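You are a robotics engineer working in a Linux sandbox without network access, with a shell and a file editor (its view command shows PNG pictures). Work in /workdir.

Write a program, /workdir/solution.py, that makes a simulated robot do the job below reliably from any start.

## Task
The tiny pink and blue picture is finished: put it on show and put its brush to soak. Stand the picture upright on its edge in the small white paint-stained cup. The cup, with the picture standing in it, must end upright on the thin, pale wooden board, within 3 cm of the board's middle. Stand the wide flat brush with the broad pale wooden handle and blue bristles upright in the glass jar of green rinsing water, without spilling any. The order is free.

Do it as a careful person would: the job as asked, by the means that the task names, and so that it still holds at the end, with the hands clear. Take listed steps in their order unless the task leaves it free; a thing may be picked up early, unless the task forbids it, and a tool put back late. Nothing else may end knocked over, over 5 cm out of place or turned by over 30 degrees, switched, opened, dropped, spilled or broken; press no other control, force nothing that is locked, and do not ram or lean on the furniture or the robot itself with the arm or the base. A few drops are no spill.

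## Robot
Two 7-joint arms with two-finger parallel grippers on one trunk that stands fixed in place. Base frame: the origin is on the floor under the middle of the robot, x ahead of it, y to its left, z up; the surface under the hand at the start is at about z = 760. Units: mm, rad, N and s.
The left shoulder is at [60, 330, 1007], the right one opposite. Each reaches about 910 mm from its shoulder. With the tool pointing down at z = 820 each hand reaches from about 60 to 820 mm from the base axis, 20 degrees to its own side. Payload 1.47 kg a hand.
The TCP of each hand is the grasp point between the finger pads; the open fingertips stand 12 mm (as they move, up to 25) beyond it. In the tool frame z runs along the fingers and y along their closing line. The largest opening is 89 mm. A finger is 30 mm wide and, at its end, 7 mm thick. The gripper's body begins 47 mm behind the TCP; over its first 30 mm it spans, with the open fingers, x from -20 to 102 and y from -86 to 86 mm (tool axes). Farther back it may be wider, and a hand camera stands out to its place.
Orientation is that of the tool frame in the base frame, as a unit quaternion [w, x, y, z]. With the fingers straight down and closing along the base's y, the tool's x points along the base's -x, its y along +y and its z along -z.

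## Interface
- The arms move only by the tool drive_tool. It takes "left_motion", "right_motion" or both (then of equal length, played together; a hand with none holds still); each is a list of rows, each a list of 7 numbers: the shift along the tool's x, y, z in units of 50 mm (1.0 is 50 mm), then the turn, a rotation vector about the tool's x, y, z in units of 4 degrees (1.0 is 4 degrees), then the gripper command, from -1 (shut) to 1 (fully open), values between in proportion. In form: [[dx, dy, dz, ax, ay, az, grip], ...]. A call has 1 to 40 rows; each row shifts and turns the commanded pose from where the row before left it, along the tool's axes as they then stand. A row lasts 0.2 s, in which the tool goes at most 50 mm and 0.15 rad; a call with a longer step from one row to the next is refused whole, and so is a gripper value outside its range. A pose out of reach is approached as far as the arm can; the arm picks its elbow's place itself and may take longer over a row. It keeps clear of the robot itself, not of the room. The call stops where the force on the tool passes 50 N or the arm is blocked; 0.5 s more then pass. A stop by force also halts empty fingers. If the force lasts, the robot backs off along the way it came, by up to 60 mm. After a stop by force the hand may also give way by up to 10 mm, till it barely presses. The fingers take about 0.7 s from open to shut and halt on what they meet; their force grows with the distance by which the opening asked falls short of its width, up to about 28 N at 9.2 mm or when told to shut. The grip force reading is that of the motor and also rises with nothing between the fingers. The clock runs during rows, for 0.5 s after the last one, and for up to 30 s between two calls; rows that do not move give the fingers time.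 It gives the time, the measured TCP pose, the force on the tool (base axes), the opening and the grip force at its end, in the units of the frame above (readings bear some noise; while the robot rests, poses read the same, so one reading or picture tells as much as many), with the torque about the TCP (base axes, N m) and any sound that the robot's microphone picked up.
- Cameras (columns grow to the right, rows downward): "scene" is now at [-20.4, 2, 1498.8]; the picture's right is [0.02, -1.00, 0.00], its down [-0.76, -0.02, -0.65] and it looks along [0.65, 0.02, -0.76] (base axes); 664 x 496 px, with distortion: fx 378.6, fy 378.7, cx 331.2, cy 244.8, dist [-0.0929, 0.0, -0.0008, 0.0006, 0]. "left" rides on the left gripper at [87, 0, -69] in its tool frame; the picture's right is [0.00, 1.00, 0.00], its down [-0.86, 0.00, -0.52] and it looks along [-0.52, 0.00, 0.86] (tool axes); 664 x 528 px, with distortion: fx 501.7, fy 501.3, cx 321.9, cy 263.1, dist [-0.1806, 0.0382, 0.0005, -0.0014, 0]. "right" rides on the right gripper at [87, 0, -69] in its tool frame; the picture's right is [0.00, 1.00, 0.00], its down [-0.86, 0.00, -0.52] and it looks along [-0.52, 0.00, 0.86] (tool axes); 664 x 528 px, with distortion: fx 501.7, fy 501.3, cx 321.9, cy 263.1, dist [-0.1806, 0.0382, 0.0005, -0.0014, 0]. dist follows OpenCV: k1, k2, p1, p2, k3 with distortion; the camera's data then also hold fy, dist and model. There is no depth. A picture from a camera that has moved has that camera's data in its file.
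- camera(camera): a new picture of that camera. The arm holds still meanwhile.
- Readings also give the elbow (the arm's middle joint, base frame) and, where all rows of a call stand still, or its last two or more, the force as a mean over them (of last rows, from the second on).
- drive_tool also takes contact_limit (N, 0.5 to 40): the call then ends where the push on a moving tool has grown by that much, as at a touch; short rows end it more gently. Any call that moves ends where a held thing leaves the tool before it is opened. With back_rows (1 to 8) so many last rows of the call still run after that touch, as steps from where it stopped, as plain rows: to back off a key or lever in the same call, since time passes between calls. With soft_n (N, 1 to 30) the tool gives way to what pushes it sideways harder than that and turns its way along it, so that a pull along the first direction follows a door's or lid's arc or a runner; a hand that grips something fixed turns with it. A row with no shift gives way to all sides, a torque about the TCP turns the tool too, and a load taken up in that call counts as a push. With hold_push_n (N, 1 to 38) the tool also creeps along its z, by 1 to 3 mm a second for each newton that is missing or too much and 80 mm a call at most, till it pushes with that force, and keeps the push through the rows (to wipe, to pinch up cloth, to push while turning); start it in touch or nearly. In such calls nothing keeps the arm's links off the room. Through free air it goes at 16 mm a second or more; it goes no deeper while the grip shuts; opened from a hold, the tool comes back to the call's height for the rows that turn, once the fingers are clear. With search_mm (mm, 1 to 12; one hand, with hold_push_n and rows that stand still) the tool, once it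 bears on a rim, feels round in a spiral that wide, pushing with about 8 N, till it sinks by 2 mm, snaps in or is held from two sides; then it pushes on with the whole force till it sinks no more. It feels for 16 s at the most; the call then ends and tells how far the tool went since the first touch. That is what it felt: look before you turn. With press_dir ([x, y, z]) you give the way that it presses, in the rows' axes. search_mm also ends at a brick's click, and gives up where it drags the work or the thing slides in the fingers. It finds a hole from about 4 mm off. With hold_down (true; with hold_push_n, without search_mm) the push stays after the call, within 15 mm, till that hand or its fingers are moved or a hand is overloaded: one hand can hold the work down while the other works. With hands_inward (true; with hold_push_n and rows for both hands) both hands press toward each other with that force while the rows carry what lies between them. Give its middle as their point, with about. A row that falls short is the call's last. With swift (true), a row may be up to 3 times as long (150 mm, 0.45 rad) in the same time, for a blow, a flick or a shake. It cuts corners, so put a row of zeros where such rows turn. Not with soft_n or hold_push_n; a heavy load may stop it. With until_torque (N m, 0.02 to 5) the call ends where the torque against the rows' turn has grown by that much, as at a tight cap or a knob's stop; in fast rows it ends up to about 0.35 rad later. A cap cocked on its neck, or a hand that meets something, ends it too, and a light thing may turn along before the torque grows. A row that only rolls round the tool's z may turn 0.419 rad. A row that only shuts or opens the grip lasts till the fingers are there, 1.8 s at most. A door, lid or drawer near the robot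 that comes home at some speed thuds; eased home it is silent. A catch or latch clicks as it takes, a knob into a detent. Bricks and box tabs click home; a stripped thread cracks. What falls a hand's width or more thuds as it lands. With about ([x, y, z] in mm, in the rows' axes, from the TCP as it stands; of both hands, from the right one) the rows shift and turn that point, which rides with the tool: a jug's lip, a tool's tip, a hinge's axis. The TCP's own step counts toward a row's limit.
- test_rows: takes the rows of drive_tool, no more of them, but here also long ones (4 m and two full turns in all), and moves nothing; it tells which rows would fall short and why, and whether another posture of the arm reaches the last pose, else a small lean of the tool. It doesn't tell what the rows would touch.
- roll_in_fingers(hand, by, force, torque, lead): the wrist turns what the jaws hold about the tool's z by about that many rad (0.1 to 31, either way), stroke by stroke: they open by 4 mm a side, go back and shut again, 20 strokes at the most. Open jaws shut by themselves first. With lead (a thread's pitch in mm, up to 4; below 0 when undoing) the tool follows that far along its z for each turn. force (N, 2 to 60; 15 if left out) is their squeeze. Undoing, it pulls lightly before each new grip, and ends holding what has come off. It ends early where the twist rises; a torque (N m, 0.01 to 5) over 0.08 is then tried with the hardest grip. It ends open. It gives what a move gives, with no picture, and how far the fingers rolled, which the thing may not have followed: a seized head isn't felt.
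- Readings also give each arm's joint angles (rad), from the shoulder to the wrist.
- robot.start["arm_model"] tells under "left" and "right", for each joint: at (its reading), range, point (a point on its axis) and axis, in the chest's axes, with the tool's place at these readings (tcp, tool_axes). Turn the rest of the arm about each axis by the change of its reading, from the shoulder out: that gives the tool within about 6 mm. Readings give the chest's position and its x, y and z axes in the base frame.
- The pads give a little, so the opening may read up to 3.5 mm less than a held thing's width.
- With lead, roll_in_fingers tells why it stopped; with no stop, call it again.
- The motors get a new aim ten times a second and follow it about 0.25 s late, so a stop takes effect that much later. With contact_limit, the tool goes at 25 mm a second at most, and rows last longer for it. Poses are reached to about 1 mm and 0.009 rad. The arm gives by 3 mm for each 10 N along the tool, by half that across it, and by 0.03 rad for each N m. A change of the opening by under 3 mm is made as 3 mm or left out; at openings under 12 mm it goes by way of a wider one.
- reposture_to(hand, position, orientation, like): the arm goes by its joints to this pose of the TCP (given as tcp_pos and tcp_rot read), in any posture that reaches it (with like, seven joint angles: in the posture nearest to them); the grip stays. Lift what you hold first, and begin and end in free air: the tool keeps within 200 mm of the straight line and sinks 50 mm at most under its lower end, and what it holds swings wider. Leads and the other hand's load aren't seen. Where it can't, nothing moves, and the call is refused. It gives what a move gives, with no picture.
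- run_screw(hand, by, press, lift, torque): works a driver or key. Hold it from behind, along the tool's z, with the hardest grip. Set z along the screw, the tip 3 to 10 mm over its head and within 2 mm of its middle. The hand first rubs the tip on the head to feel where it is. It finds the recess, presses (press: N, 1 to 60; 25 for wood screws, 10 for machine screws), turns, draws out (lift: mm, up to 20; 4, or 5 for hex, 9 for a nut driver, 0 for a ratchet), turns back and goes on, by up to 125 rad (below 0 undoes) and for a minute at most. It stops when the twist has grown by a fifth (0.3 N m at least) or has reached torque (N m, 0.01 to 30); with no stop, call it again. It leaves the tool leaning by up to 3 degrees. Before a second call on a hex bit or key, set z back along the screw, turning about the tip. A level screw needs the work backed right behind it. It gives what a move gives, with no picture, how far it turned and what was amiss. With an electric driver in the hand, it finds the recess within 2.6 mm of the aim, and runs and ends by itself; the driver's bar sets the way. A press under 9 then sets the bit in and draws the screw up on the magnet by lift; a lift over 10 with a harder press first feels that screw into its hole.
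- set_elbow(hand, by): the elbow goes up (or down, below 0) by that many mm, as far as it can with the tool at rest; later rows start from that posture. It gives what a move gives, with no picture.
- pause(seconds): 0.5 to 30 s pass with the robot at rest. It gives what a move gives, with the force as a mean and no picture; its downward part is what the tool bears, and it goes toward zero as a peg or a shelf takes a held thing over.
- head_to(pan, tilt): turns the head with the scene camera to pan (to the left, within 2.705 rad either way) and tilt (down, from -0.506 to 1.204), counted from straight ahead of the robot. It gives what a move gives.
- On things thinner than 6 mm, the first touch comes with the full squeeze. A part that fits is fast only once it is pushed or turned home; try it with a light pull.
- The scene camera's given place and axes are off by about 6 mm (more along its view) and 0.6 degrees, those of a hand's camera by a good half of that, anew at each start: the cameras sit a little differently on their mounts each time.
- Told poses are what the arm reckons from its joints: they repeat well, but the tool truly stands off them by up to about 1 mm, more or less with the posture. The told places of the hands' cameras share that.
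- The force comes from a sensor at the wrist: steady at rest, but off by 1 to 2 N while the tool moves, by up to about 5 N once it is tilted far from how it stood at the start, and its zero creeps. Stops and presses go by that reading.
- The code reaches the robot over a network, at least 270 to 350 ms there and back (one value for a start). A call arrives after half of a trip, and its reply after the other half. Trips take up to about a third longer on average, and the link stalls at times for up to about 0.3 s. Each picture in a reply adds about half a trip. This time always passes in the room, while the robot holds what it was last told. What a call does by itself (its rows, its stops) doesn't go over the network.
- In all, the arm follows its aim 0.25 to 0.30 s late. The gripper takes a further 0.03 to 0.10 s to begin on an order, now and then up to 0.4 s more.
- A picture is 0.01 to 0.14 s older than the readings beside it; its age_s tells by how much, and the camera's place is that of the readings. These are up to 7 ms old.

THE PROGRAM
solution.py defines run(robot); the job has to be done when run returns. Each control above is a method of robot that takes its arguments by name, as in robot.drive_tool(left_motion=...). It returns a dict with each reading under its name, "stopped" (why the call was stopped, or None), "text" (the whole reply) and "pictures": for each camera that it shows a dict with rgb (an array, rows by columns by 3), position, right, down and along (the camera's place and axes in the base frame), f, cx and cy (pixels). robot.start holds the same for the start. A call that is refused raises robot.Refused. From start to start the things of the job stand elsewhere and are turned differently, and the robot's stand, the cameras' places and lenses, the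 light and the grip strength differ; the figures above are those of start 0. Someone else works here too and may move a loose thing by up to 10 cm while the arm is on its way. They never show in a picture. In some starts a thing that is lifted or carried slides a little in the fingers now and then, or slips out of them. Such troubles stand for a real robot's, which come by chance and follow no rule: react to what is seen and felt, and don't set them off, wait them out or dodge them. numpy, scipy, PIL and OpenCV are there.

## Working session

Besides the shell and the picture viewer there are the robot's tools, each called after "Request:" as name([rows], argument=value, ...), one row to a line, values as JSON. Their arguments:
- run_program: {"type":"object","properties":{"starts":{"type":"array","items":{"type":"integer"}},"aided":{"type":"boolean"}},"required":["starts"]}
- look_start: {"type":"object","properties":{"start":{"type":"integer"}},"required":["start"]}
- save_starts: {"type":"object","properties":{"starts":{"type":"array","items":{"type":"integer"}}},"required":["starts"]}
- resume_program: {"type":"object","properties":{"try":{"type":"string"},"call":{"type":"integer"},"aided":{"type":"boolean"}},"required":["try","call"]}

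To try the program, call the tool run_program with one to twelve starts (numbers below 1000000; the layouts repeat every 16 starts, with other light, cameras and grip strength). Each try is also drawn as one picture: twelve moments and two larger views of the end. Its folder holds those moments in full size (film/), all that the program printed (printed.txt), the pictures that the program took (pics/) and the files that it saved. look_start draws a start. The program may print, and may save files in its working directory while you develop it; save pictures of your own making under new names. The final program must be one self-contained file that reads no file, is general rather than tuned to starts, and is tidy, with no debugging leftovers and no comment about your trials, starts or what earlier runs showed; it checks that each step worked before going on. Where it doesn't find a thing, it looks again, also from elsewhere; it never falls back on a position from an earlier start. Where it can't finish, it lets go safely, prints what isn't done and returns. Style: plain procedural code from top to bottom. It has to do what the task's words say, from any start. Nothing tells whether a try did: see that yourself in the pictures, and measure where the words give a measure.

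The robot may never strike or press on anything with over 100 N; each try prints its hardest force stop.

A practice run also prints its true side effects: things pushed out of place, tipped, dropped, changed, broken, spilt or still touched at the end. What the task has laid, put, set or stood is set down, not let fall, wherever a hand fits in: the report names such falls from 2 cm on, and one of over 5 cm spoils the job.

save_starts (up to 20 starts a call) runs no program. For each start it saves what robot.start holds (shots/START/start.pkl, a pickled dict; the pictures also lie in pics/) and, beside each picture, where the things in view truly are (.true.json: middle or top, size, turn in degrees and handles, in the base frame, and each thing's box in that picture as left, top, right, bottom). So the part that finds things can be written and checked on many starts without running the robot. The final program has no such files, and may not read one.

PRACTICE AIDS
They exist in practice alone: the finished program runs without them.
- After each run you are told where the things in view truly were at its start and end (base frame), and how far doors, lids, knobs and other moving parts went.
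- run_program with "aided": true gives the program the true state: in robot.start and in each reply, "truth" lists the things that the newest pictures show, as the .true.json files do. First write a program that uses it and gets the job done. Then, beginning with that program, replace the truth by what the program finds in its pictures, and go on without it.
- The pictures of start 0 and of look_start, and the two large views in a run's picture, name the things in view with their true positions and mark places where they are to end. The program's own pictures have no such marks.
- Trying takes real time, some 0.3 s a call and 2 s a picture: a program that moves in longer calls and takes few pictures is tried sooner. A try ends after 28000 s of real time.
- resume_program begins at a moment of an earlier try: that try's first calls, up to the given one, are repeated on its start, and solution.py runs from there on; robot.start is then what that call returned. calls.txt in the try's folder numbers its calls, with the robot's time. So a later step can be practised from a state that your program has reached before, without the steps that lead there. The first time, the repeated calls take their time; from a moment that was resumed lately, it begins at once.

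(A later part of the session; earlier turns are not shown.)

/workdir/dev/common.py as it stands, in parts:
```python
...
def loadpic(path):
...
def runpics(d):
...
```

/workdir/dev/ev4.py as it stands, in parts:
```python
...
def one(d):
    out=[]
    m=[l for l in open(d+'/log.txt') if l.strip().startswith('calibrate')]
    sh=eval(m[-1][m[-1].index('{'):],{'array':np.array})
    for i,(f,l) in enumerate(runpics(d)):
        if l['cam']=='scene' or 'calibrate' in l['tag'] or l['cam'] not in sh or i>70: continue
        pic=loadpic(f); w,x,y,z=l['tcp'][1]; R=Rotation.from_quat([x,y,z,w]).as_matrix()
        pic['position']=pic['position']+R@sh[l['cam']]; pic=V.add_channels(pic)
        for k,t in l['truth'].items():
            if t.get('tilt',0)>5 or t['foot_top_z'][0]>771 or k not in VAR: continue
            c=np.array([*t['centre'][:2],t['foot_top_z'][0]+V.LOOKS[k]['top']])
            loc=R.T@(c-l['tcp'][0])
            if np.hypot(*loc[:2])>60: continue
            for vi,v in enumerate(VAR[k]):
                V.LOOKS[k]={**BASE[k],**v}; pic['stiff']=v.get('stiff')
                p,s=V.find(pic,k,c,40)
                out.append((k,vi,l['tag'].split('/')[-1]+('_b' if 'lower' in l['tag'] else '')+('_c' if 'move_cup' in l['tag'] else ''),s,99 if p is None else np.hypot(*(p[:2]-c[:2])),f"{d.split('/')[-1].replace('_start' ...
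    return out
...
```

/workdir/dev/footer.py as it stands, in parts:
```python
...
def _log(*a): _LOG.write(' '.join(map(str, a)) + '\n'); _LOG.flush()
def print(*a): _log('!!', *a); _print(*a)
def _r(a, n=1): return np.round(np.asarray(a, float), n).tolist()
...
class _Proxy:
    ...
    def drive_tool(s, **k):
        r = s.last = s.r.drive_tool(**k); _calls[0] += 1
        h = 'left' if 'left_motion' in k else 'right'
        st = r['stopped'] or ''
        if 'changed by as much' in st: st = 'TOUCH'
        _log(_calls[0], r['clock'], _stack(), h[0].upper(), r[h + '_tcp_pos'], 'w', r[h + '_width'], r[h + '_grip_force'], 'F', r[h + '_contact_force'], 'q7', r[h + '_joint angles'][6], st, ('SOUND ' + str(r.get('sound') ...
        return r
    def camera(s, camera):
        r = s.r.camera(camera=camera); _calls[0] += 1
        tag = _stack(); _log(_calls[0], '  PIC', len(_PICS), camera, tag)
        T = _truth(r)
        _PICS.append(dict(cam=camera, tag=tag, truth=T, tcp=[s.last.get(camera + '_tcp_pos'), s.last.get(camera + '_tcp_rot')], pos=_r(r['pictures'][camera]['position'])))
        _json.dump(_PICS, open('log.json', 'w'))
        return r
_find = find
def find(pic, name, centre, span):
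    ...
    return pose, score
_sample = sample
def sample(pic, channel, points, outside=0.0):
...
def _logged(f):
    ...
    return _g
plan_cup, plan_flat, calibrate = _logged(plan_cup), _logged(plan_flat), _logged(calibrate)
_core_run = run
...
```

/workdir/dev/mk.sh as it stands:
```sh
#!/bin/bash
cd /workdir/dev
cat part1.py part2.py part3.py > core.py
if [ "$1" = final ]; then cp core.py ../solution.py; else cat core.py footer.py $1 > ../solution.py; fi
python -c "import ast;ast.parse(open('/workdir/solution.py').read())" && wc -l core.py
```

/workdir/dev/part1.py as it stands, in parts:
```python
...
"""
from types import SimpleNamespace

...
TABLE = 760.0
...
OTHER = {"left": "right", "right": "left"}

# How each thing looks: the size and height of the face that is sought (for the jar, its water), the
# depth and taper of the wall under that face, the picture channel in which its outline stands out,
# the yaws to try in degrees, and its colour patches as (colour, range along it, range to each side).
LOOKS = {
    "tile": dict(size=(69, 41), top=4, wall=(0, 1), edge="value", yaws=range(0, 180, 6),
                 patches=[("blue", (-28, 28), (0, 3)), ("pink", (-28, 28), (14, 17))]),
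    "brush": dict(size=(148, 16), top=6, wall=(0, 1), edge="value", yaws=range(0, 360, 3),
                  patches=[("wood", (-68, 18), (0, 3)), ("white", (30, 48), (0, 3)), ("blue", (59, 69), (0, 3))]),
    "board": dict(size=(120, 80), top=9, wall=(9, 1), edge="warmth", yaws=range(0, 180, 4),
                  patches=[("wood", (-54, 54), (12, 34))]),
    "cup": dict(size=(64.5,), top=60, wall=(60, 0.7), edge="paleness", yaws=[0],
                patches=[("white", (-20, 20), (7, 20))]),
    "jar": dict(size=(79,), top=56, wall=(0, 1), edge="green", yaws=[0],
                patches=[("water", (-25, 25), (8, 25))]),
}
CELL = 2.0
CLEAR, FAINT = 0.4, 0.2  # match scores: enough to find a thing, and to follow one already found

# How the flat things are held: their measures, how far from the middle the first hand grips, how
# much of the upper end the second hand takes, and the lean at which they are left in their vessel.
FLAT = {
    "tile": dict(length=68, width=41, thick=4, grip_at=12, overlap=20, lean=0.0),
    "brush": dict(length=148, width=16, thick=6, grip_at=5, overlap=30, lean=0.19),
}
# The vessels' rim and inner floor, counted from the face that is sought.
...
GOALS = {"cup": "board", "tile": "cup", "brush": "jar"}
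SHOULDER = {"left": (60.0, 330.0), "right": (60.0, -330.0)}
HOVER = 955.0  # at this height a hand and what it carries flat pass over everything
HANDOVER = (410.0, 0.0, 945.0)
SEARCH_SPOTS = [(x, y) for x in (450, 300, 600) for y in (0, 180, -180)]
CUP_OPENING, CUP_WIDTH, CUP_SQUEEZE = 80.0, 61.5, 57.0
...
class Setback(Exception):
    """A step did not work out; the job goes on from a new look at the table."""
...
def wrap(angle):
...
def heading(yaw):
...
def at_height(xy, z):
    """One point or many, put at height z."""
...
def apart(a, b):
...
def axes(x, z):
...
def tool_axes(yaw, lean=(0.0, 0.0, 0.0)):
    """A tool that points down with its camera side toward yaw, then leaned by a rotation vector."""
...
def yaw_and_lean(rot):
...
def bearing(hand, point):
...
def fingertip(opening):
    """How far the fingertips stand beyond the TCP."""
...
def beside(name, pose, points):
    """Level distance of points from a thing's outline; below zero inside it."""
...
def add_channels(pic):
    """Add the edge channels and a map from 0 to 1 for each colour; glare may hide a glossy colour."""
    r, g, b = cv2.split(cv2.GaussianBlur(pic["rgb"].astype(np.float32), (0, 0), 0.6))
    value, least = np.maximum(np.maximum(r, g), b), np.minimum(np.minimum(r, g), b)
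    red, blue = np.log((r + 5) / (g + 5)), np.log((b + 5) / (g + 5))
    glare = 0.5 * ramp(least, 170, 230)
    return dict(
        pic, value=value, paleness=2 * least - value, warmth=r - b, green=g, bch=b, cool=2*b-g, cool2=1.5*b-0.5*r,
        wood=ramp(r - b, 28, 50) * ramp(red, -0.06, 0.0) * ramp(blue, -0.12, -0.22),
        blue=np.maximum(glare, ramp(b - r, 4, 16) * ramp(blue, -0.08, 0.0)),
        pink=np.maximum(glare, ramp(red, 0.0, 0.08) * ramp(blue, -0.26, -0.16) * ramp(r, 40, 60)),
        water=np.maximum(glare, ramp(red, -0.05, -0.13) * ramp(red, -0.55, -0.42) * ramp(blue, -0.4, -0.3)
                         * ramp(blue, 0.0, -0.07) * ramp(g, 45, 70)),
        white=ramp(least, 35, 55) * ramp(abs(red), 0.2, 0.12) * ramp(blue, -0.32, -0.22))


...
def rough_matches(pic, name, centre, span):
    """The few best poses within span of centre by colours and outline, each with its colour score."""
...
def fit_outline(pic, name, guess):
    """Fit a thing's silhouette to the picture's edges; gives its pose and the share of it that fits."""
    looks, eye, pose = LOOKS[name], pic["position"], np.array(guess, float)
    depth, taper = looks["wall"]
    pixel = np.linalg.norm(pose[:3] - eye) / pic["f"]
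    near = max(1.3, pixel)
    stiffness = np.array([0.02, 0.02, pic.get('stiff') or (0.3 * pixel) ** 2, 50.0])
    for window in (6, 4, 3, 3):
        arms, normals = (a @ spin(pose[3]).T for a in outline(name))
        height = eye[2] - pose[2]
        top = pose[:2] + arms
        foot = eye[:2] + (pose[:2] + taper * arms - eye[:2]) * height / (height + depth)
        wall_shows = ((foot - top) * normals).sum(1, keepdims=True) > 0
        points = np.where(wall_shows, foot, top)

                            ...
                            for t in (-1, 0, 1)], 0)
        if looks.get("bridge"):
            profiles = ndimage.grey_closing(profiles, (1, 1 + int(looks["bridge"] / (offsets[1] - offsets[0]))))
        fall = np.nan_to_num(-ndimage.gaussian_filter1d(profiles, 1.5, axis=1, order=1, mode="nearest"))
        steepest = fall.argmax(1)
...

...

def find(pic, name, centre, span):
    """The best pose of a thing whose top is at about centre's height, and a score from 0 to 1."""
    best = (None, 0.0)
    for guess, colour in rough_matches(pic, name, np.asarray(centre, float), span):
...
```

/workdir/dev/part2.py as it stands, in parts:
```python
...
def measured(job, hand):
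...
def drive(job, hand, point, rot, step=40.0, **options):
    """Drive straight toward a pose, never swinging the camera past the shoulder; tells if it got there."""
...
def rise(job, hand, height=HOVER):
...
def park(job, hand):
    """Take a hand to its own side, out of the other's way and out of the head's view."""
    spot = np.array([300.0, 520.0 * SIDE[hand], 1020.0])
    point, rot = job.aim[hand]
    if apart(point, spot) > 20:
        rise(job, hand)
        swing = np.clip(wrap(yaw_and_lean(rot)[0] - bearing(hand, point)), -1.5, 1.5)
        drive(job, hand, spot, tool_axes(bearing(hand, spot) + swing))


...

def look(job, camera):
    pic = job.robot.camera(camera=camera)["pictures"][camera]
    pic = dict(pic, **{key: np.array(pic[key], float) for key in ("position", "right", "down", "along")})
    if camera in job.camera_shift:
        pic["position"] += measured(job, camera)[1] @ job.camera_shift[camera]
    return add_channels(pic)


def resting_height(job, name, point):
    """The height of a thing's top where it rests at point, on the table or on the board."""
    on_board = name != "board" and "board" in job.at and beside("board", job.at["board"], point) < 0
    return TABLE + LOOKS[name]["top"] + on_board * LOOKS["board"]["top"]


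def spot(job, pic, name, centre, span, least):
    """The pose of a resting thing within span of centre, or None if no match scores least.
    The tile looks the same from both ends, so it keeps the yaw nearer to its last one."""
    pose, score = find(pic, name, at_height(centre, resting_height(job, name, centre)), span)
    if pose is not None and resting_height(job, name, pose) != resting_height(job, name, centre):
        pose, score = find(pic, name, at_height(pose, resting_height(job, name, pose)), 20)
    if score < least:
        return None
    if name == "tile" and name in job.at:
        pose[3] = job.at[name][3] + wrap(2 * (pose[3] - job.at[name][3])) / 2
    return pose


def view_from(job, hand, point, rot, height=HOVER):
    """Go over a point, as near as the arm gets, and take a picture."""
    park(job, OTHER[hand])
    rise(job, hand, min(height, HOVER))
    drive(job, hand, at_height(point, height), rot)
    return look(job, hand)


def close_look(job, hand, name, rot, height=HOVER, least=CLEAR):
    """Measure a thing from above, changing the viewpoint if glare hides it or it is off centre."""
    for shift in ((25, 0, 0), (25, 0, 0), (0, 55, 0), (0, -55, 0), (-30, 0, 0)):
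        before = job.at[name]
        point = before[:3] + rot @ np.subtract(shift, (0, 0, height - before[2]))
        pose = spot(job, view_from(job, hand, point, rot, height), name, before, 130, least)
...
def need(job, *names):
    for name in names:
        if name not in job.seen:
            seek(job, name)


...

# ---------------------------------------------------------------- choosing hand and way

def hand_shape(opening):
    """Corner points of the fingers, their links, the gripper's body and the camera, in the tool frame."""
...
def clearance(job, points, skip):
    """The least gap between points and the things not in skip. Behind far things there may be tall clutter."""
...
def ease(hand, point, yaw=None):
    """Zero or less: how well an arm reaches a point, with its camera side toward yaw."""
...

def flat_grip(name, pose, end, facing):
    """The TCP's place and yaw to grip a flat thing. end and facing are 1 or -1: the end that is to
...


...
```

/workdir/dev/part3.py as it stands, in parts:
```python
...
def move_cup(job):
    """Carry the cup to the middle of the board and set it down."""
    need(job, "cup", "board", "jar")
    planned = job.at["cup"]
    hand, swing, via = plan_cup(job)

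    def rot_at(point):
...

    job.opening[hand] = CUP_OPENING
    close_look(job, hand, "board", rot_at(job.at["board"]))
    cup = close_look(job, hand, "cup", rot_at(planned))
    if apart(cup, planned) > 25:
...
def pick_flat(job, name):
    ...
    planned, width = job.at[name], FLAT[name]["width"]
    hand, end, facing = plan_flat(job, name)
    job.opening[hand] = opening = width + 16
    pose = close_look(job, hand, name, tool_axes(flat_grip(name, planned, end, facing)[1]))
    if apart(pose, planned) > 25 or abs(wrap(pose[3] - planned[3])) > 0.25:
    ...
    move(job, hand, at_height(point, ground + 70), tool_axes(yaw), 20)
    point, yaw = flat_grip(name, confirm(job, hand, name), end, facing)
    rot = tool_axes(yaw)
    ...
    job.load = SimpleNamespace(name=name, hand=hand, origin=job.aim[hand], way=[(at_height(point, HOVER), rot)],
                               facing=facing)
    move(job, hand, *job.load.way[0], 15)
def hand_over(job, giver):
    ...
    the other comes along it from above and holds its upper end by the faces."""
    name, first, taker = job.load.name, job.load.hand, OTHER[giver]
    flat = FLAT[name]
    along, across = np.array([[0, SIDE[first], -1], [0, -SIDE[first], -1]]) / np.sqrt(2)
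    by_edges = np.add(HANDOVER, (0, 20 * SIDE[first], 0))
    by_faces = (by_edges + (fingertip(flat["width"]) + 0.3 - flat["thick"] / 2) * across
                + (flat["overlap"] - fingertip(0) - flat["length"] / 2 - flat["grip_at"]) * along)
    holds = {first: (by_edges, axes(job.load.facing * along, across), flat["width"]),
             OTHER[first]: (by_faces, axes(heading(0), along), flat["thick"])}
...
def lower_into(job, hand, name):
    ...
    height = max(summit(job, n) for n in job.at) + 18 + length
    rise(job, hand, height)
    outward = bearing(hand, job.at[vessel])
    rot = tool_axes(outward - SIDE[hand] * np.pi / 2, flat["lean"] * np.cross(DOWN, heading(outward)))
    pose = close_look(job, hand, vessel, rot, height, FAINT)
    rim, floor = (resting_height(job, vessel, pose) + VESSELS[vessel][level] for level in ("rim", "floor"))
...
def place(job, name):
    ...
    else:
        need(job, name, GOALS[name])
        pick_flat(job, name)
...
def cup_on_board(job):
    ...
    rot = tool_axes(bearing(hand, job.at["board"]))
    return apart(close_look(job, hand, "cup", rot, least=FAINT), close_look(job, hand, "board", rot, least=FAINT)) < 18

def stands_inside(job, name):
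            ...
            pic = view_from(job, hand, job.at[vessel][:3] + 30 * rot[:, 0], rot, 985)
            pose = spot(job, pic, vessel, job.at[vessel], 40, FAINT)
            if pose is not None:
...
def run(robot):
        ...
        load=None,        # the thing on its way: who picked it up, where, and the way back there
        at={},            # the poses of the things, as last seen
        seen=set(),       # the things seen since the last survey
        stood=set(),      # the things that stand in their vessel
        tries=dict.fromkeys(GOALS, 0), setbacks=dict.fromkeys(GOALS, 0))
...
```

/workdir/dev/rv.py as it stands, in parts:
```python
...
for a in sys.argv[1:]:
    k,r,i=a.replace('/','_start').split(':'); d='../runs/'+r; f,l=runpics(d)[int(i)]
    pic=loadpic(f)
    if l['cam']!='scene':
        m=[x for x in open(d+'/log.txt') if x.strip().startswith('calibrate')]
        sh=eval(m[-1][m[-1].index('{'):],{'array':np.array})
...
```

View /workdir/dev/m1.png

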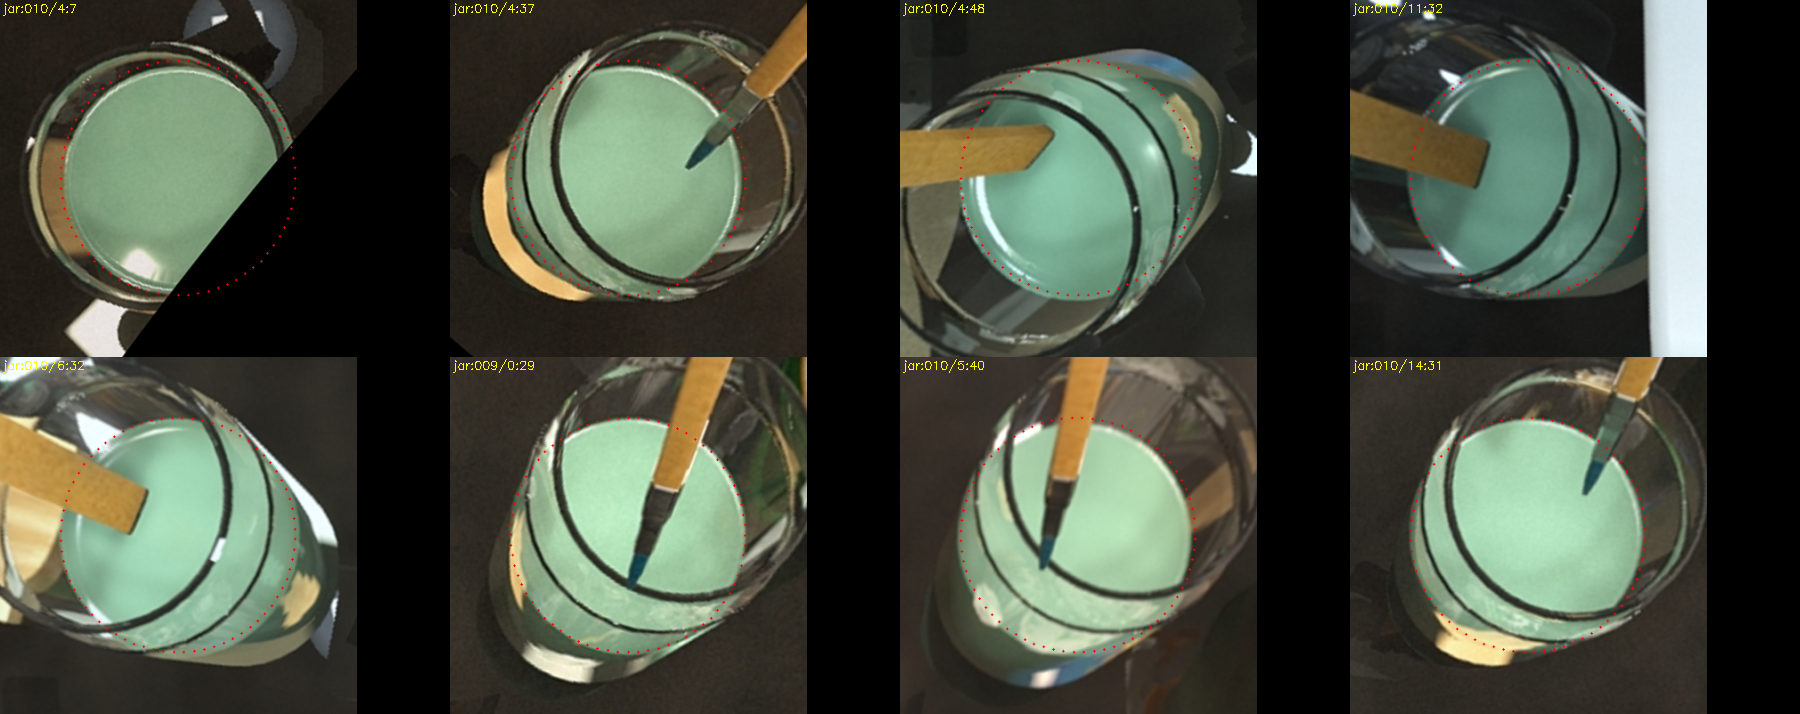

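```bash
cd /workdir/dev; mkdir -p old; cp part1.py part2.py part3.py footer.py old/
python - <<'E'
import re
def sub(s,a,b,n=1):
    assert s.count(a)>=1,a
    return s.replace(a,b) if n==0 else s.replace(a,b,n)
p=open('part1.py').read()
i=p.index('# How each thing looks'); j=p.index('# How the flat things are held')
p=p[:i]+'''# How each thing looks: the size and height of the face that is sought (for the jar, its water), the
# depth and taper of the wall under that face, the picture channel in which its outline stands out,
# the score of a clear match, the yaws to try in degrees, and its colour patches as (colour, range
# along it, range to each side).
LOOKS = {
    "board": dict(size=(120, 80), top=9, wall=(9, 1), edge="warmth", clear=0.28, yaws=range(0, 180, 4),
                  patches=[("wood", (-54, 54), (29, 35))]),
    "cup": dict(size=(64.5,), top=60, wall=(60, 0.7), edge="paleness", clear=0.45, yaws=[0],
                patches=[("white", (-20, 20), (7, 20))]),
    "brush": dict(size=(148, 16), top=6, wall=(0, 1), edge="value", clear=0.35, yaws=range(0, 360, 3),
                  patches=[("wood", (-68, 18), (0, 3)), ("white", (30, 48), (0, 3)), ("blue", (59, 69), (0, 3))]),
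    "tile": dict(size=(69, 41), top=4, wall=(0, 1), edge="b", clear=0.3, yaws=range(0, 180, 6),
                 patches=[("blue", (-28, 28), (0, 3)), ("pink", (-28, 28), (14, 17))]),
    "jar": dict(size=(76,), top=56, wall=(8, 1.05), edge="g", clear=0.28, yaws=[0],
                patches=[("water", (-25, 25), (8, 25))]),
}
FAINT = 0.1  # the score that is enough to see a thing again at its last place
CELL = 2.0

'''+p[j:]
p=sub(p,"pic, value=value, paleness=2 * least - value, warmth=r - b, green=g, bch=b, cool=2*b-g, cool2=1.5*b-0.5*r,","pic, g=g, b=b, value=value, paleness=2 * least - value, warmth=r - b,")
p=sub(p,'''        if looks.get("bridge"):
            profiles = ndimage.grey_closing(profiles, (1, 1 + int(looks["bridge"] / (offsets[1] - offsets[0]))))
''','')
p=sub(p,"pic.get('stiff') or (0.3 * pixel) ** 2",'4.0 if pic["calibrated"] else (0.3 * pixel) ** 2')
i=p.index('\n\ndef find(')
p=p[:i]
p=sub(p,'''HOVER = 955.0  # at this height a hand and what it carries flat pass over everything
HANDOVER = (410.0, 0.0, 945.0)
''','''HOVER = 955.0  # at this height a hand and what it carries flat pass over the work
HIGH = 1020.0  # and at this height over the tall things behind it
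HANDOVER_SPOTS = [(x, y, 945.0) for x in (400, 450, 500) for y in range(-120, 121, 40)]
''')
p=sub(p,'''# How the flat things are held: their measures, how far from the middle the first hand grips, how
# much of the upper end the second hand takes, and the lean at which they are left in their vessel.
FLAT = {
    "tile": dict(length=68, width=41, thick=4, grip_at=12, overlap=20, lean=0.0),
    "brush": dict(length=148, width=16, thick=6, grip_at=5, overlap=30, lean=0.19),
}''','''# How the flat things are held: their measures, how far below the middle the first hand may grip, how
# much of the upper end the second hand takes, and the lean at which they are left in their vessel.
FLAT = {
    "tile": dict(length=68, width=41, thick=4, grips=(12,), overlap=20, lean=0.0),
    "brush": dict(length=148, width=16, thick=6, grips=(5, -22, 32), overlap=30, lean=0.19),
}''')
open('part1.py','w').write(p)

p=open('part2.py').read()
i=p.index('def look(job, camera)'); j=p.index('# ---------------------------------------------------------------- choosing hand')
p=p[:i]+'''def look(job, camera):
    pic = job.robot.camera(camera=camera)["pictures"][camera]
    pic = dict(pic, **{key: np.array(pic[key], float) for key in ("position", "right", "down", "along")})
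    pic["calibrated"] = camera in job.camera_shift
    if pic["calibrated"]:
        pic["position"] += measured(job, camera)[1] @ job.camera_shift[camera]
    return add_channels(pic)


def resting_height(job, name, point):
    """The height of a thing's top where it rests at point, on the table or on the board."""
    on_board = name != "board" and "board" in job.at and beside("board", job.at["board"], point) < 0
    return TABLE + LOOKS[name]["top"] + on_board * LOOKS["board"]["top"]


def matches(job, pic, name, centre, span):
    """Where a thing may rest within span of centre, as (score from 0 to 1, pose), the best first."""
    eye, found = pic["position"], []
    for guess, colour in rough_matches(pic, name, at_height(centre, resting_height(job, name, centre)), span):
        guess[:3] = eye + (guess[:3] - eye) * (resting_height(job, name, guess) - eye[2]) / (guess[2] - eye[2])
        pose, fit = fit_outline(pic, name, guess)
        found.append((colour * fit ** 2, pose))
    return sorted((match for match in found if match[0] >= FAINT), key=lambda match: -match[0])


def spot(job, pic, name, centre, span):
    """The pose of a thing within span of centre, or None; a faint match counts only at its last place."""
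    for score, pose in matches(job, pic, name, centre, span)[:1]:
        last = job.at.get(name)
        if name == "tile" and last is not None:  # it looks the same from both ends
            pose[3] = last[3] + wrap(2 * (pose[3] - last[3])) / 2
        leeway = 6 + 0.03 * np.linalg.norm(pose[:3] - pic["position"])
        if score >= LOOKS[name]["clear"] or last is not None and apart(pose, last) < leeway:
            return pose
    return None


def view_from(job, hand, point, rot, height):
    """Go over a point, as near as the arm reaches with ease, and take a picture."""
    park(job, OTHER[hand])
    rise(job, hand, height)
    excess = max(0, apart(point, SHOULDER[hand]) - 650)
    drive(job, hand, at_height(point, height) - excess * heading(bearing(hand, point)), rot)
    return look(job, hand)


def close_look(job, hand, name, guess, rot, height=HOVER):
    """Measure a thing from above, changing the viewpoint if glare hides it or it is off centre."""
    for shift in ((25, 0, 0), (0, 55, 0), (0, -55, 0), (-30, 0, 0)):
        point = guess[:3] + rot @ np.subtract(shift, (0, 0, height - guess[2]))
        pose = spot(job, view_from(job, hand, point, rot, height), name, guess, 130)
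        if pose is not None:
            job.at[name] = pose
            if apart(pose, guess) < 25:
                return pose
            guess = pose
    raise Setback(f"the {name} is not where it was seen")


def confirm(job, hand, name):
    """Make sure from where the hand is that a thing is still in its place, and give that place."""
    pose = spot(job, look(job, hand), name, job.at[name], 110)
    if pose is None or apart(pose, job.at[name]) > 10:
        raise Setback(f"the {name} is no longer in its place")
    return pose


def nearer_hand(point):
    return min(SIDE, key=lambda hand: apart(point, SHOULDER[hand]))


def guesses(job, name, overview):
    """Where a thing may be: its last place, what the head sees, then what the hands see all over the table."""
    if name in job.at:
        yield job.at[name]
    for _, pose in matches(job, overview, name, (480, 40), 360)[:3]:
        yield pose
    for point in SEARCH_SPOTS:
        hand = nearer_hand(point)
        pic = view_from(job, hand, point, tool_axes(bearing(hand, point)), HIGH)
        for _, pose in matches(job, pic, name, point, 180)[:1]:
            yield pose


def locate(job, name, overview):
    """Unless a thing stands in its vessel or the head sees it at its last place, seek it with the hand cameras."""
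    if name in job.stood or name in job.at and spot(job, overview, name, job.at[name], 24) is not None:
        return
    for guess in guesses(job, name, overview):
        hand = nearer_hand(guess)
        with suppress(Setback):
            close_look(job, hand, name, guess, tool_axes(bearing(hand, guess)), HIGH)
            return


def calibrate(job, hand):
    """Find how the hand's camera sits off its given place, by seeing one thing from three sides."""
    for name in sorted(job.at, key=lambda name: abs(apart(job.at[name], SHOULDER[hand]) - 450)):
        terms, errors, place = [], [], job.at[name]
        for swing in np.array([2.1, 0.0, -2.1]) * np.copysign(1, SIDE[hand] * job.readings[hand + "_joint angles"][6]):
            rot = tool_axes(bearing(hand, place) + swing)
            pose = spot(job, view_from(job, hand, place[:3] + 25 * rot[:, 0], rot, HOVER), name, place, 50)
            if pose is not None:
                terms.append(np.c_[-measured(job, hand)[1], np.eye(3, 2)])
                errors.append(pose[:3] - (0, 0, resting_height(job, name, pose)))
        if len(terms) >= 2:
            solution = np.linalg.lstsq(np.vstack(terms), np.hstack(errors), rcond=None)[0]
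            if abs(np.vstack(terms) @ solution - np.hstack(errors)).max() < 3.5 and np.linalg.norm(solution[:3]) < 16:
                job.camera_shift[hand] = solution[:3]
                return


def survey(job):
    """Clear the head's view and bring the places of all things up to date."""
    for hand in SIDE:
        park(job, hand)
    overview = look(job, "scene")
    for name in ("board", "cup", "brush"):
        locate(job, name, overview)
    for hand in SIDE:
        if hand not in job.camera_shift:
            calibrate(job, hand)
    for name in ("tile", "jar"):
        locate(job, name, overview)


def need(job, *names):
    for name in names:
        if name not in job.at:
            raise Setback(f"the {name} is nowhere to be seen")


'''+p[j:]
p=sub(p,'''    spot = np.array([300.0, 520.0 * SIDE[hand], 1020.0])
    point, rot = job.aim[hand]
    if apart(point, spot) > 20:
        rise(job, hand)
        swing = np.clip(wrap(yaw_and_lean(rot)[0] - bearing(hand, point)), -1.5, 1.5)
        drive(job, hand, spot, tool_axes(bearing(hand, spot) + swing))''','''    berth = np.array([300.0, 520.0 * SIDE[hand], HIGH])
    point, rot = job.aim[hand]
    if apart(point, berth) > 20:
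        rise(job, hand)
        swing = np.clip(wrap(yaw_and_lean(rot)[0] - bearing(hand, point)), -1.5, 1.5)
        drive(job, hand, berth, tool_axes(bearing(hand, berth) + swing))''')
i=p.index('def flat_grip(')
p=p[:i]+'''def flat_grip(pose, plan):
    """The TCP's place and yaw for a planned grip on a flat thing."""
    toward = pose[3] + np.pi * plan.reverse
    return pose[:3] + plan.offset * heading(toward), toward + np.pi * plan.camera_up


def plan_flat(job, name):
    """Choose the hand that picks a flat thing up, whether its rear end is to go down first, how far
    below the middle it is gripped, and whether the camera is on the side of the upper end."""
    pose, opening = job.at[name], FLAT[name]["width"] + 16
    tips = resting_height(job, name, pose) - LOOKS[name]["top"] + fingertip(opening)
    skip = [name, "board"] if beside("board", job.at["board"], pose) < 0 else [name]

    def merit(plan):
        point, yaw = flat_grip(pose, plan)
        room = clearance(job, at_height(point, tips) + hand_shape(opening) @ tool_axes(yaw).T, skip)
        reach = ease(plan.hand, point, yaw) + ease(OTHER[plan.hand], job.at[GOALS[name]])
        return room + reach - 8 * plan.camera_up - 0.3 * abs(plan.offset)

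    return max((SimpleNamespace(hand=hand, reverse=reverse, offset=offset, camera_up=camera_up)
                for hand in SIDE for reverse in range(2 if name == "tile" else 1)
                for offset in FLAT[name]["grips"] for camera_up in range(2)), key=merit)


def plan_handover(job, origin):
    """A point between the arms where a thing that slips has bare table under it."""
    def merit(point):
        room = min(beside(name, pose, point) for name, pose in job.at.items())
        return min(room, 120) - 0.1 * apart(point, origin) - 0.1 * abs(point[1])

    return np.array(max(HANDOVER_SPOTS, key=merit))
'''
open('part2.py','w').write(p)
p=open('part1.py').read()
p=sub(p,"from types import SimpleNamespace","from contextlib import suppress\nfrom types import SimpleNamespace")
open('part1.py','w').write(p)

p=open('part3.py').read()
p=sub(p,'''    need(job, "cup", "board", "jar")
''','''    need(job, "jar")
''')
p=sub(p,'''close_look(job, hand, "board", rot_at(job.at["board"]))
    cup = close_look(job, hand, "cup", rot_at(planned))''','''close_look(job, hand, "board", job.at["board"], rot_at(job.at["board"]))
    cup = close_look(job, hand, "cup", planned, rot_at(planned))''')
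p=sub(p,'''    hand, end, facing = plan_flat(job, name)
    job.opening[hand] = opening = width + 16
    pose = close_look(job, hand, name, tool_axes(flat_grip(name, planned, end, facing)[1]))''','''    plan = plan_flat(job, name)
    hand = plan.hand
    job.opening[hand] = opening = width + 16
    pose = close_look(job, hand, name, planned, tool_axes(flat_grip(planned, plan)[1]))''')
p=sub(p,'flat_grip(name, pose, end, facing)','flat_grip(pose, plan)')
p=sub(p,'flat_grip(name, confirm(job, hand, name), end, facing)','flat_grip(confirm(job, hand, name), plan)')
p=sub(p,'''                               facing=facing)''','''                               plan=plan, handover=plan_handover(job, point))''')
p=sub(p,'''    name, first, taker = job.load.name, job.load.hand, OTHER[giver]
''','''    name, plan, first, taker = job.load.name, job.load.plan, job.load.hand, OTHER[giver]
''')
p=sub(p,'np.add(HANDOVER, (0, 20 * SIDE[first], 0))','job.load.handover + (0, 20 * SIDE[first], 0)')
p=sub(p,'flat["grip_at"]','plan.offset')
p=sub(p,'axes(job.load.facing * along, across)','axes(-along if plan.camera_up else along, across)')
p=sub(p,'close_look(job, hand, vessel, rot, height, FAINT)','close_look(job, hand, vessel, job.at[vessel], rot, height)')
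p=sub(p,'''    rise(job, hand, height)
    outward''','''    outward''')
p=sub(p,'need(job, name, GOALS[name])','need(job, name, GOALS[name], "board")')
p=sub(p,'''    return apart(close_look(job, hand, "cup", rot, least=FAINT), close_look(job, hand, "board", rot, least=FAINT)) < 18''','''    cup, board = (close_look(job, hand, name, job.at[name], rot) for name in ("cup", "board"))
    return apart(cup, board) < 18''')
p=sub(p,'if name not in job.seen:','if name not in job.at:')
p=sub(p,'job.at[vessel], 40, FAINT)','job.at[vessel], 40)')
p=sub(p,'''        seen=set(),       # the things seen since the last survey
''','')
p=sub(p,"at={},            # the poses of the things, as last seen","at={},            # the poses of the resting things, as a hand's camera last saw them")
open('part3.py','w').write(p)

p=open('footer.py').read()
i=p.index('_find = find'); j=p.index('_sample = sample')
p=p[:i]+'''_matches = matches
def matches(job, pic, name, centre, span):
    m = _matches(job, pic, name, centre, span)
    score, pose = m[0] if m else (0, None)
    rec = _PICS[pic['_i']]; t = rec['truth'].get(name); e = ''
    if t and pose is not None: e = 'err %s' % _r(pose[:3] - [*t['centre'][:2], t['foot_top_z'][0] + LOOKS[name]['top']])
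    _log('      ' + ('sfind' if rec['cam'] == 'scene' else 'find'), name, 'score %.2f' % score, None if pose is None else _r(pose[:3]) + [round(float(np.degrees(pose[3])))], e, 'next %.2f' % m[1][0] if len(m) > 1 else '')
    return m
'''+p[j:]
p=sub(p,"        _json.dump(_PICS","        r['pictures'][camera]['_i'] = len(_PICS) - 1\n        _json.dump(_PICS")
p=sub(p,"r[h + '_joint angles'][6], st,","r[h + '_joint angles'][6], 'E', _r(r[h + '_elbow'], 0), st,")
p=sub(p,"plan_cup, plan_flat, calibrate = _logged(plan_cup), _logged(plan_flat), _logged(calibrate)","plan_cup, plan_flat, calibrate, plan_handover = map(_logged, (plan_cup, plan_flat, calibrate, plan_handover))")
open('footer.py','w').write(p)
E
./mk.sh; python -m pyflakes core.py 2>&1 | head; sed -i "s/m=re.match(r' +find (\\\\w+) score/m=re.match(r' +s?find (\\\\w+) score/" summ.py; grep -n "find" summ.py
```

```text
797 core.py
python3.13: No module named pyflakes
8:        m=re.match(r' +s?find (\w+) score ([\d.]+) (None|\[.*?\])( err \[(.*)\])?',l)
```

```bash
cd /workdir/dev; cat > ev5.py <<'E'
from common import *
import core as V, sys, collections
from types import SimpleNamespace as NS
from scipy.spatial.transform import Rotation
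from multiprocessing import Pool
cv2.setNumThreads(1)
def one(d):
    out=[]
    m=[l for l in open(d+'/log.txt') if l.strip().startswith('calibrate')]
    sh=eval(m[-1][m[-1].index('{'):],{'array':np.array}); T={}
    for i,(f,l) in enumerate(runpics(d)):
        T.update(l['truth'])
        if i>60 or (l['cam']!='scene' and (i%2 or l['cam'] not in sh)): continue
        pic=loadpic(f); pic['calibrated']=l['cam']!='scene'
        if l['cam']!='scene':
            w,x,y,z=l['tcp'][1]; R=Rotation.from_quat([x,y,z,w]).as_matrix()
            pic['position']=pic['position']+R@sh[l['cam']]; c=l['tcp'][0]; span=180
            if c[2]<940: continue
        else: c=(480,40); span=360
        pic=V.add_channels(pic); job=NS(at={})
        if 'board' in T: job.at['board']=np.r_[T['board']['centre'][:2],769,np.radians(T['board']['yaw'])]
        for k in V.LOOKS:
            ms=V.matches(job,pic,k,c,span); t=T.get(k); n=f"{d.split('/')[-1].replace('_start','/')}:{i}"
            if t is None: continue
            ok=[np.hypot(*(p[:2]-t['centre'][:2]))<35 for s,p in ms]
            resting=t.get('tilt',0)<5 and t['foot_top_z'][0]<771
            for (s,p),o in zip(ms,ok):
                if not o: out.append((l['cam']=='scene',k,'false',round(s,2),n,np.round(p[:2]).tolist())); break
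            if l['cam']=='scene' and resting: out.append((True,k,'true',round(ms[ok.index(True)][0],2) if any(ok) else 0,n,ok.index(True) if any(ok) else -1))
    return out
ds=sorted(sum([glob.glob('../runs/'+a+'*') for a in sys.argv[1:]],[]))
R=sum(Pool(2).map(one,ds),[])
S=collections.defaultdict(list)
for r in R: S[r[:3]].append((float(r[3]),)+r[4:])
for k in sorted(S):
    v=sorted(S[k]); print(k,len(v),'med',v[len(v)//2][0],v[-4:] if k[2]=='false' else v[:4], collections.Counter(x[2] for x in v) if k[2]=='true' else '')
E
time python ev5.py 009 010
```

```text
(False, 'board', 'false') 32 med 0.14 [(0.19, '009/7:20', [252.0, 181.0]), (0.2, '010/4:10', [260.0, 68.0]), (0.21, '009/7:54', [253.0, 184.0]), (0.23, '009/7:2', [325.0, 156.0])] 
(False, 'brush', 'false') 8 med 0.14 [(0.14, '009/7:8', [466.0, -9.0]), (0.14, '010/4:2', [395.0, 265.0]), (0.15, '010/11:28', [493.0, 302.0]), (0.16, '010/5:48', [589.0, 349.0])] 
(False, 'cup', 'false') 35 med 0.13 [(0.2, '010/14:36', [320.0, -146.0]), (0.22, '010/14:2', [312.0, 207.0]), (0.22, '010/5:38', [338.0, -286.0]), (0.26, '010/5:26', [681.0, -287.0])] 
(False, 'tile', 'false') 3 med 0.14 [(0.11, '010/4:4', [524.0, -142.0]), (0.14, '009/0:42', [542.0, 28.0]), (0.14, '010/4:26', [455.0, 288.0])] 
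(True, 'board', 'false') 16 med 0.11 [(0.12, '010/14:11', [406.0, -47.0]), (0.12, '010/2:10', [435.0, 265.0]), (0.13, '010/3:0', [451.0, -59.0]), (0.13, '010/6:0', [447.0, 161.0])] 
(True, 'board', 'true') 96 med 0.48 [(0.33, '010/2:15', 0), (0.33, '010/2:18', 0), (0.33, '010/2:24', 0), (0.33, '010/2:26', 0)] Counter({0: 96})
(True, 'brush', 'false') 7 med 0.12 [(0.12, '010/3:11', [541.0, -117.0]), (0.12, '010/3:14', [540.0, -116.0]), (0.13, '010/3:20', [540.0, -116.0]), (0.22, '010/11:0', [577.0, -42.0])] 
(True, 'brush', 'true') 57 med 1.0 [(0.58, '010/3:20', 0), (0.59, '010/3:11', 0), (0.6, '010/3:0', 0), (0.61, '010/3:14', 0)] Counter({0: 57})
(True, 'cup', 'false') 96 med 0.22 [(0.39, '010/5:0', [809.0, -240.0]), (0.4, '010/5:14', [809.0, -240.0]), (0.4, '010/5:37', [809.0, -240.0]), (0.4, '010/5:45', [808.0, -239.0])] 
(True, 'cup', 'true') 96 med 0.34 [(0.0, '010/1:26', -1), (0.0, '010/1:28', -1), (0.0, '010/1:34', -1), (0.0, '010/1:36', -1)] Counter({0: 77, -1: 12, 1: 7})
(True, 'jar', 'false') 60 med 0.17 [(0.22, '010/11:0', [560.0, 136.0]), (0.23, '010/11:11', [560.0, 136.0]), (0.23, '010/11:25', [560.0, 136.0]), (0.23, '010/5:50', [542.0, 351.0])] 
(True, 'jar', 'true') 96 med 0.43 [(0.22, '010/2:34', 0), (0.23, '009/7:56', 0), (0.25, '009/7:43', 0), (0.27, '010/2:37', 0)] Counter({0: 96})
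(True, 'tile', 'false') 18 med 0.13 [(0.14, '010/11:14', [557.0, -131.0]), (0.14, '010/11:23', [557.0, -130.0]), (0.14, '010/11:33', [557.0, -130.0]), (0.14, '010/11:36', [557.0, -131.0])] 
(True, 'tile', 'true') 36 med 0.96 [(0.5, '010/3:11', 0), (0.52, '010/3:14', 0), (0.85, '010/4:22', 0), (0.87, '010/5:21', 0)] Counter({0: 36})
real	2m49.533s
user	5m32.011s
sys	0m2.551s
```

```bash
cd /workdir/dev; sed -i 's/edge="warmth", clear=0.28/edge="warmth", clear=0.33/' part1.py; ./mk.sh
```

```text
797 core.py
```

Request:
run_program(starts=[5,8,9,10], aided=true)

```text
start 5: the program ran to its end; ended at 333 s after 140 calls; force stops 0; side effects: none; picture: runs/011_start5/film.png
truly, at the start (base frame, mm): acrylic picture tile middle [414.0, -27.0, 762.0], turned 155.0 degrees; white mixing cup middle [642.0, -74.0, 790.0], turned -51.0 degrees; birch plaque middle [530.0, 46.0, 764.0], turned 78.0 degrees; flat wash brush middle [409.0, -158.0, 763.0], turned -9.0 degrees; rinsing jar middle [666.0, 200.0, 812.0], turned -167.0 degrees; paint palette middle [414.0, -271.0, 765.0], turned -86.0 degrees; crumpled paper wad middle [547.0, -276.0, 780.0], turned -90.0 degrees; green round brush middle [413.0, -338.0, 763.0], turned 4.0 degrees; black detail brush middle [355.0, -351.0, 762.0], turned 8.0 degrees; silver shader brush middle [376.0, -357.0, 764.0], turned 12.0 degrees; slate blue brush middle [402.0, -360.0, 763.0], turned 14.0 degrees; black rigger brush middle [404.0, -367.0, 769.0], turned 19.0 degrees; green yarn loop middle [585.0, -204.0, 765.0]; frosted mixing slab middle [420.0, 330.0, 763.0], turned -95.0 degrees; teal filbert brush middle [509.0, -332.0, 766.0], turned 25.0 degrees; black long brush middle [388.0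, -374.0, 763.0], turned 19.0 degrees
truly, at the end (base frame, mm): acrylic picture tile middle [534.0, 48.0, 808.0], turned 59.0 degrees; white mixing cup middle [534.0, 47.0, 799.0], turned -33.0 degrees; birch plaque middle [530.0, 46.0, 764.0], turned 78.0 degrees; flat wash brush middle [643.0, 204.0, 838.0], turned -12.0 degrees; rinsing jar middle [666.0, 200.0, 812.0], turned -167.0 degrees; unfinished landscape painting middle [405.0, -575.0, 766.0], turned -93.0 degrees; blue flat brush middle [395.0, -390.0, 771.0], turned 24.0 degrees; cream liner brush middle [424.0, -399.0, 764.0], turned 32.0 degrees; birch spotter brush middle [417.0, -385.0, 765.0], turned 26.0 degrees; black long brush middle [388.0, -374.0, 763.0], turned 19.0 degrees; amber round brush middle [405.0, -382.0, 764.0], turned 26.0 degrees; black rigger brush middle [404.0, -367.0, 769.0], turned 19.0 degrees; grey mixing plate middle [445.0, -435.0, 760.0], turned -90.0 degrees; silver shader brush middle [376.0, -357.0, 764.0], turned 12.0 degrees; black detail brush middle [355.0, -351.0, 762.0], turned 8.0 degrees; slate blue brush middle [402.0, -360.0, 763.0], turned 14.0 degrees
truly, parts that move: water mister trigger turns from 0 (shut) to 20 (open) degrees: -0 at the start, -0 to -0 on the way, -0 at the end; paint turntable turns from 0 (shut) to 360 (open) degrees: -0 at the start, -0 to -0 on the way, -0 at the end
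Done: the picture stands in the cup on the board, and the brush in the jar.

start 8: the program ran to its end; ended at 351 s after 156 calls; force stops 0; side effects: none; picture: runs/011_start8/film.png
truly, at the start (base frame, mm): acrylic picture tile middle [320.0, -114.0, 762.0], turned 135.0 degrees; white mixing cup middle [467.0, -59.0, 790.0], turned 40.0 degrees; birch plaque middle [355.0, 81.0, 764.0], turned 166.0 degrees; flat wash brush middle [511.0, -143.0, 763.0], turned 3.0 degrees; rinsing jar middle [613.0, -12.0, 812.0], turned -28.0 degrees; paint palette middle [364.0, -321.0, 765.0], turned -86.0 degrees; crumpled paper wad middle [497.0, -326.0, 780.0], turned -90.0 degrees; green yarn loop middle [535.0, -254.0, 765.0]; slate bottle cap middle [662.0, -284.0, 857.0], turned -110.0 degrees; teal filbert brush middle [459.0, -382.0, 766.0], turned 25.0 degrees; green round brush middle [363.0, -388.0, 763.0], turned 4.0 degrees; slate blue brush middle [352.0, -410.0, 763.0], turned 14.0 degrees; black rigger brush middle [354.0, -417.0, 769.0], turned 19.0 degrees; blue pencil middle [555.0, -313.0, 763.0], turned 98.0 degrees; grey crochet hook middle [564.0, -303.0, 763.0], turned 101.0 degrees; silver shader brush middle [326.0, -407.0, 764.0], turned 12.0 degrees
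truly, at the end (base frame, mm): acrylic picture tile middle [357.0, 83.0, 808.0], turned 50.0 degrees; white mixing cup middle [357.0, 82.0, 799.0], turned 42.0 degrees; birch plaque middle [355.0, 81.0, 764.0], turned 166.0 degrees; flat wash brush middle [592.0, -23.0, 838.0], turned 30.0 degrees; rinsing jar middle [613.0, -12.0, 812.0], turned -28.0 degrees; blue flat brush middle [345.0, -440.0, 771.0], turned 24.0 degrees; cream liner brush middle [374.0, -449.0, 764.0], turned 32.0 degrees; birch spotter brush middle [367.0, -435.0, 765.0], turned 26.0 degrees; black rigger brush middle [354.0, -417.0, 769.0], turned 19.0 degrees; amber round brush middle [355.0, -432.0, 764.0], turned 26.0 degrees; black long brush middle [338.0, -424.0, 763.0], turned 19.0 degrees; grey mixing plate middle [395.0, -485.0, 760.0], turned -90.0 degrees; silver shader brush middle [326.0, -407.0, 764.0], turned 12.0 degrees; unfinished landscape painting middle [355.0, -625.0, 766.0], turned -93.0 degrees; slate blue brush middle [352.0, -410.0, 763.0], turned 14.0 degrees; black detail brush middle [305.0, -401.0, 762.0], turned 8.0 degrees
truly, parts that move: water mister trigger turns from 0 (shut) to 20 (open) degrees: -0 at the start, -0 to -0 on the way, -0 at the end
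Setback: the brush has slipped in the right hand
Done: the picture stands in the cup on the board, and the brush in the jar.

start 9: the program ran to its end; ended at 433 s after 198 calls; force stops 0; side effects: none; picture: runs/011_start9/film.png
truly, at the start (base frame, mm): acrylic picture tile middle [264.0, -68.0, 762.0], turned 25.0 degrees; white mixing cup middle [519.0, 27.0, 790.0], turned 170.0 degrees; birch plaque middle [316.0, 170.0, 764.0], turned 131.0 degrees; flat wash brush middle [429.0, -51.0, 763.0], turned -96.0 degrees; rinsing jar middle [586.0, 127.0, 812.0], turned 84.0 degrees; water mister trigger middle [700.0, 221.0, 940.0], turned to -0.0 degrees (shut 0.0, open 20.0); frosted mixing slab middle [320.0, 330.0, 763.0], turned -95.0 degrees; sponge middle [470.0, 380.0, 776.0]; slate bottle cap middle [612.0, -234.0, 857.0], turned -110.0 degrees; green yarn loop middle [485.0, -204.0, 765.0]; crumpled paper wad middle [447.0, -276.0, 780.0], turned -90.0 degrees; rust bottle cap middle [662.0, -189.0, 857.0], turned -170.0 degrees; paint palette middle [314.0, -271.0, 765.0], turned -86.0 degrees; water mister middle [700.0, 190.0, 872.0], turned -90.0 degrees; slate paint bottle middle [612.0, -234.0, 821.0], turned -110.0 degrees; kitchen roll middle [690.0, 380.0, 875.0], turned -90.0 degrees
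truly, at the end (base frame, mm): acrylic picture tile middle [317.0, 172.0, 808.0], turned 58.0 degrees; white mixing cup middle [318.0, 171.0, 799.0], turned 172.0 degrees; birch plaque middle [316.0, 170.0, 764.0], turned 131.0 degrees; flat wash brush middle [565.0, 138.0, 838.0], turned -22.0 degrees; rinsing jar middle [586.0, 127.0, 812.0], turned 84.0 degrees; unfinished landscape painting middle [305.0, -575.0, 766.0], turned -93.0 degrees; grey mixing plate middle [345.0, -435.0, 760.0], turned -90.0 degrees; cream liner brush middle [324.0, -399.0, 764.0], turned 32.0 degrees; yellow yarn scrap middle [420.0, -452.0, 776.0]; blue flat brush middle [295.0, -390.0, 771.0], turned 24.0 degrees; birch spotter brush middle [317.0, -385.0, 765.0], turned 26.0 degrees; red lead box middle [422.0, -459.0, 767.0], turned -143.0 degrees; amber round brush middle [305.0, -382.0, 764.0], turned 26.0 degrees; black rigger brush middle [304.0, -367.0, 769.0], turned 19.0 degrees; black long brush middle [288.0, -374.0, 763.0], turned 19.0 degrees; green yarn ball middle [473.0, -482.0, 783.0]
truly, parts that move: water mister trigger turns from 0 (shut) to 20 (open) degrees: -0 at the start, -0 to -0 on the way, -0 at the end
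Setback: the right hand did not get hold of the tile
Setback: the jar is no longer in its place
Done: the picture stands in the cup on the board, and the brush in the jar.

start 10: the program ran to its end; ended at 335 s after 152 calls; force stops 0; side effects: none; picture: runs/011_start10/film.png
truly, at the start (base frame, mm): acrylic picture tile middle [401.0, 131.0, 762.0], turned 28.0 degrees; white mixing cup middle [368.0, 23.0, 790.0], turned 118.0 degrees; birch plaque middle [263.0, 217.0, 764.0], turned -104.0 degrees; flat wash brush middle [367.0, -86.0, 763.0], turned 1.0 degrees; rinsing jar middle [546.0, 187.0, 812.0], turned 77.0 degrees; slate bottle cap middle [612.0, -184.0, 857.0], turned -110.0 degrees; rust bottle cap middle [662.0, -139.0, 857.0], turned -170.0 degrees; frosted mixing slab middle [320.0, 380.0, 763.0], turned -95.0 degrees; sponge middle [470.0, 430.0, 776.0]; water mister trigger middle [700.0, 271.0, 940.0], turned to -0.0 degrees (shut 0.0, open 20.0); slate paint bottle middle [612.0, -184.0, 821.0], turned -110.0 degrees; navy bottle cap middle [625.0, -251.0, 857.0], turned -50.0 degrees; purple flat brush middle [678.0, 13.0, 838.0], turned -167.0 degrees; green yarn loop middle [485.0, -154.0, 765.0]; rust paint bottle middle [662.0, -139.0, 821.0], turned -170.0 degrees; crumpled paper wad middle [447.0, -226.0, 780.0], turned -90.0 degrees
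truly, at the end (base frame, mm): acrylic picture tile middle [259.0, 219.0, 808.0], turned 61.0 degrees; white mixing cup middle [259.0, 219.0, 799.0], turned 127.0 degrees; birch plaque middle [263.0, 217.0, 764.0], turned -104.0 degrees; flat wash brush middle [524.0, 194.0, 838.0], turned -16.0 degrees; rinsing jar middle [546.0, 187.0, 812.0], turned 77.0 degrees; unfinished landscape painting middle [305.0, -525.0, 766.0], turned -93.0 degrees; small test panel middle [285.0, -650.0, 762.0], turned -98.0 degrees; frosted mixing slab middle [320.0, 380.0, 763.0], turned -95.0 degrees; yellow yarn scrap middle [420.0, -402.0, 776.0]; grey mixing plate middle [345.0, -385.0, 760.0], turned -90.0 degrees; cream liner brush middle [324.0, -349.0, 764.0], turned 32.0 degrees; red lead box middle [422.0, -409.0, 767.0], turned -143.0 degrees; green yarn ball middle [473.0, -432.0, 783.0]; blue flat brush middle [295.0, -340.0, 771.0], turned 24.0 degrees; birch spotter brush middle [317.0, -335.0, 765.0], turned 26.0 degrees; sponge middle [470.0, 430.0, 776.0]
truly, parts that move: water mister trigger turns from 0 (shut) to 20 (open) degrees: -0 at the start, -0 to -0 on the way, -0 at the end
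Setback: the cup is no longer in its place
Done: the picture stands in the cup on the board, and the brush in the jar.
```

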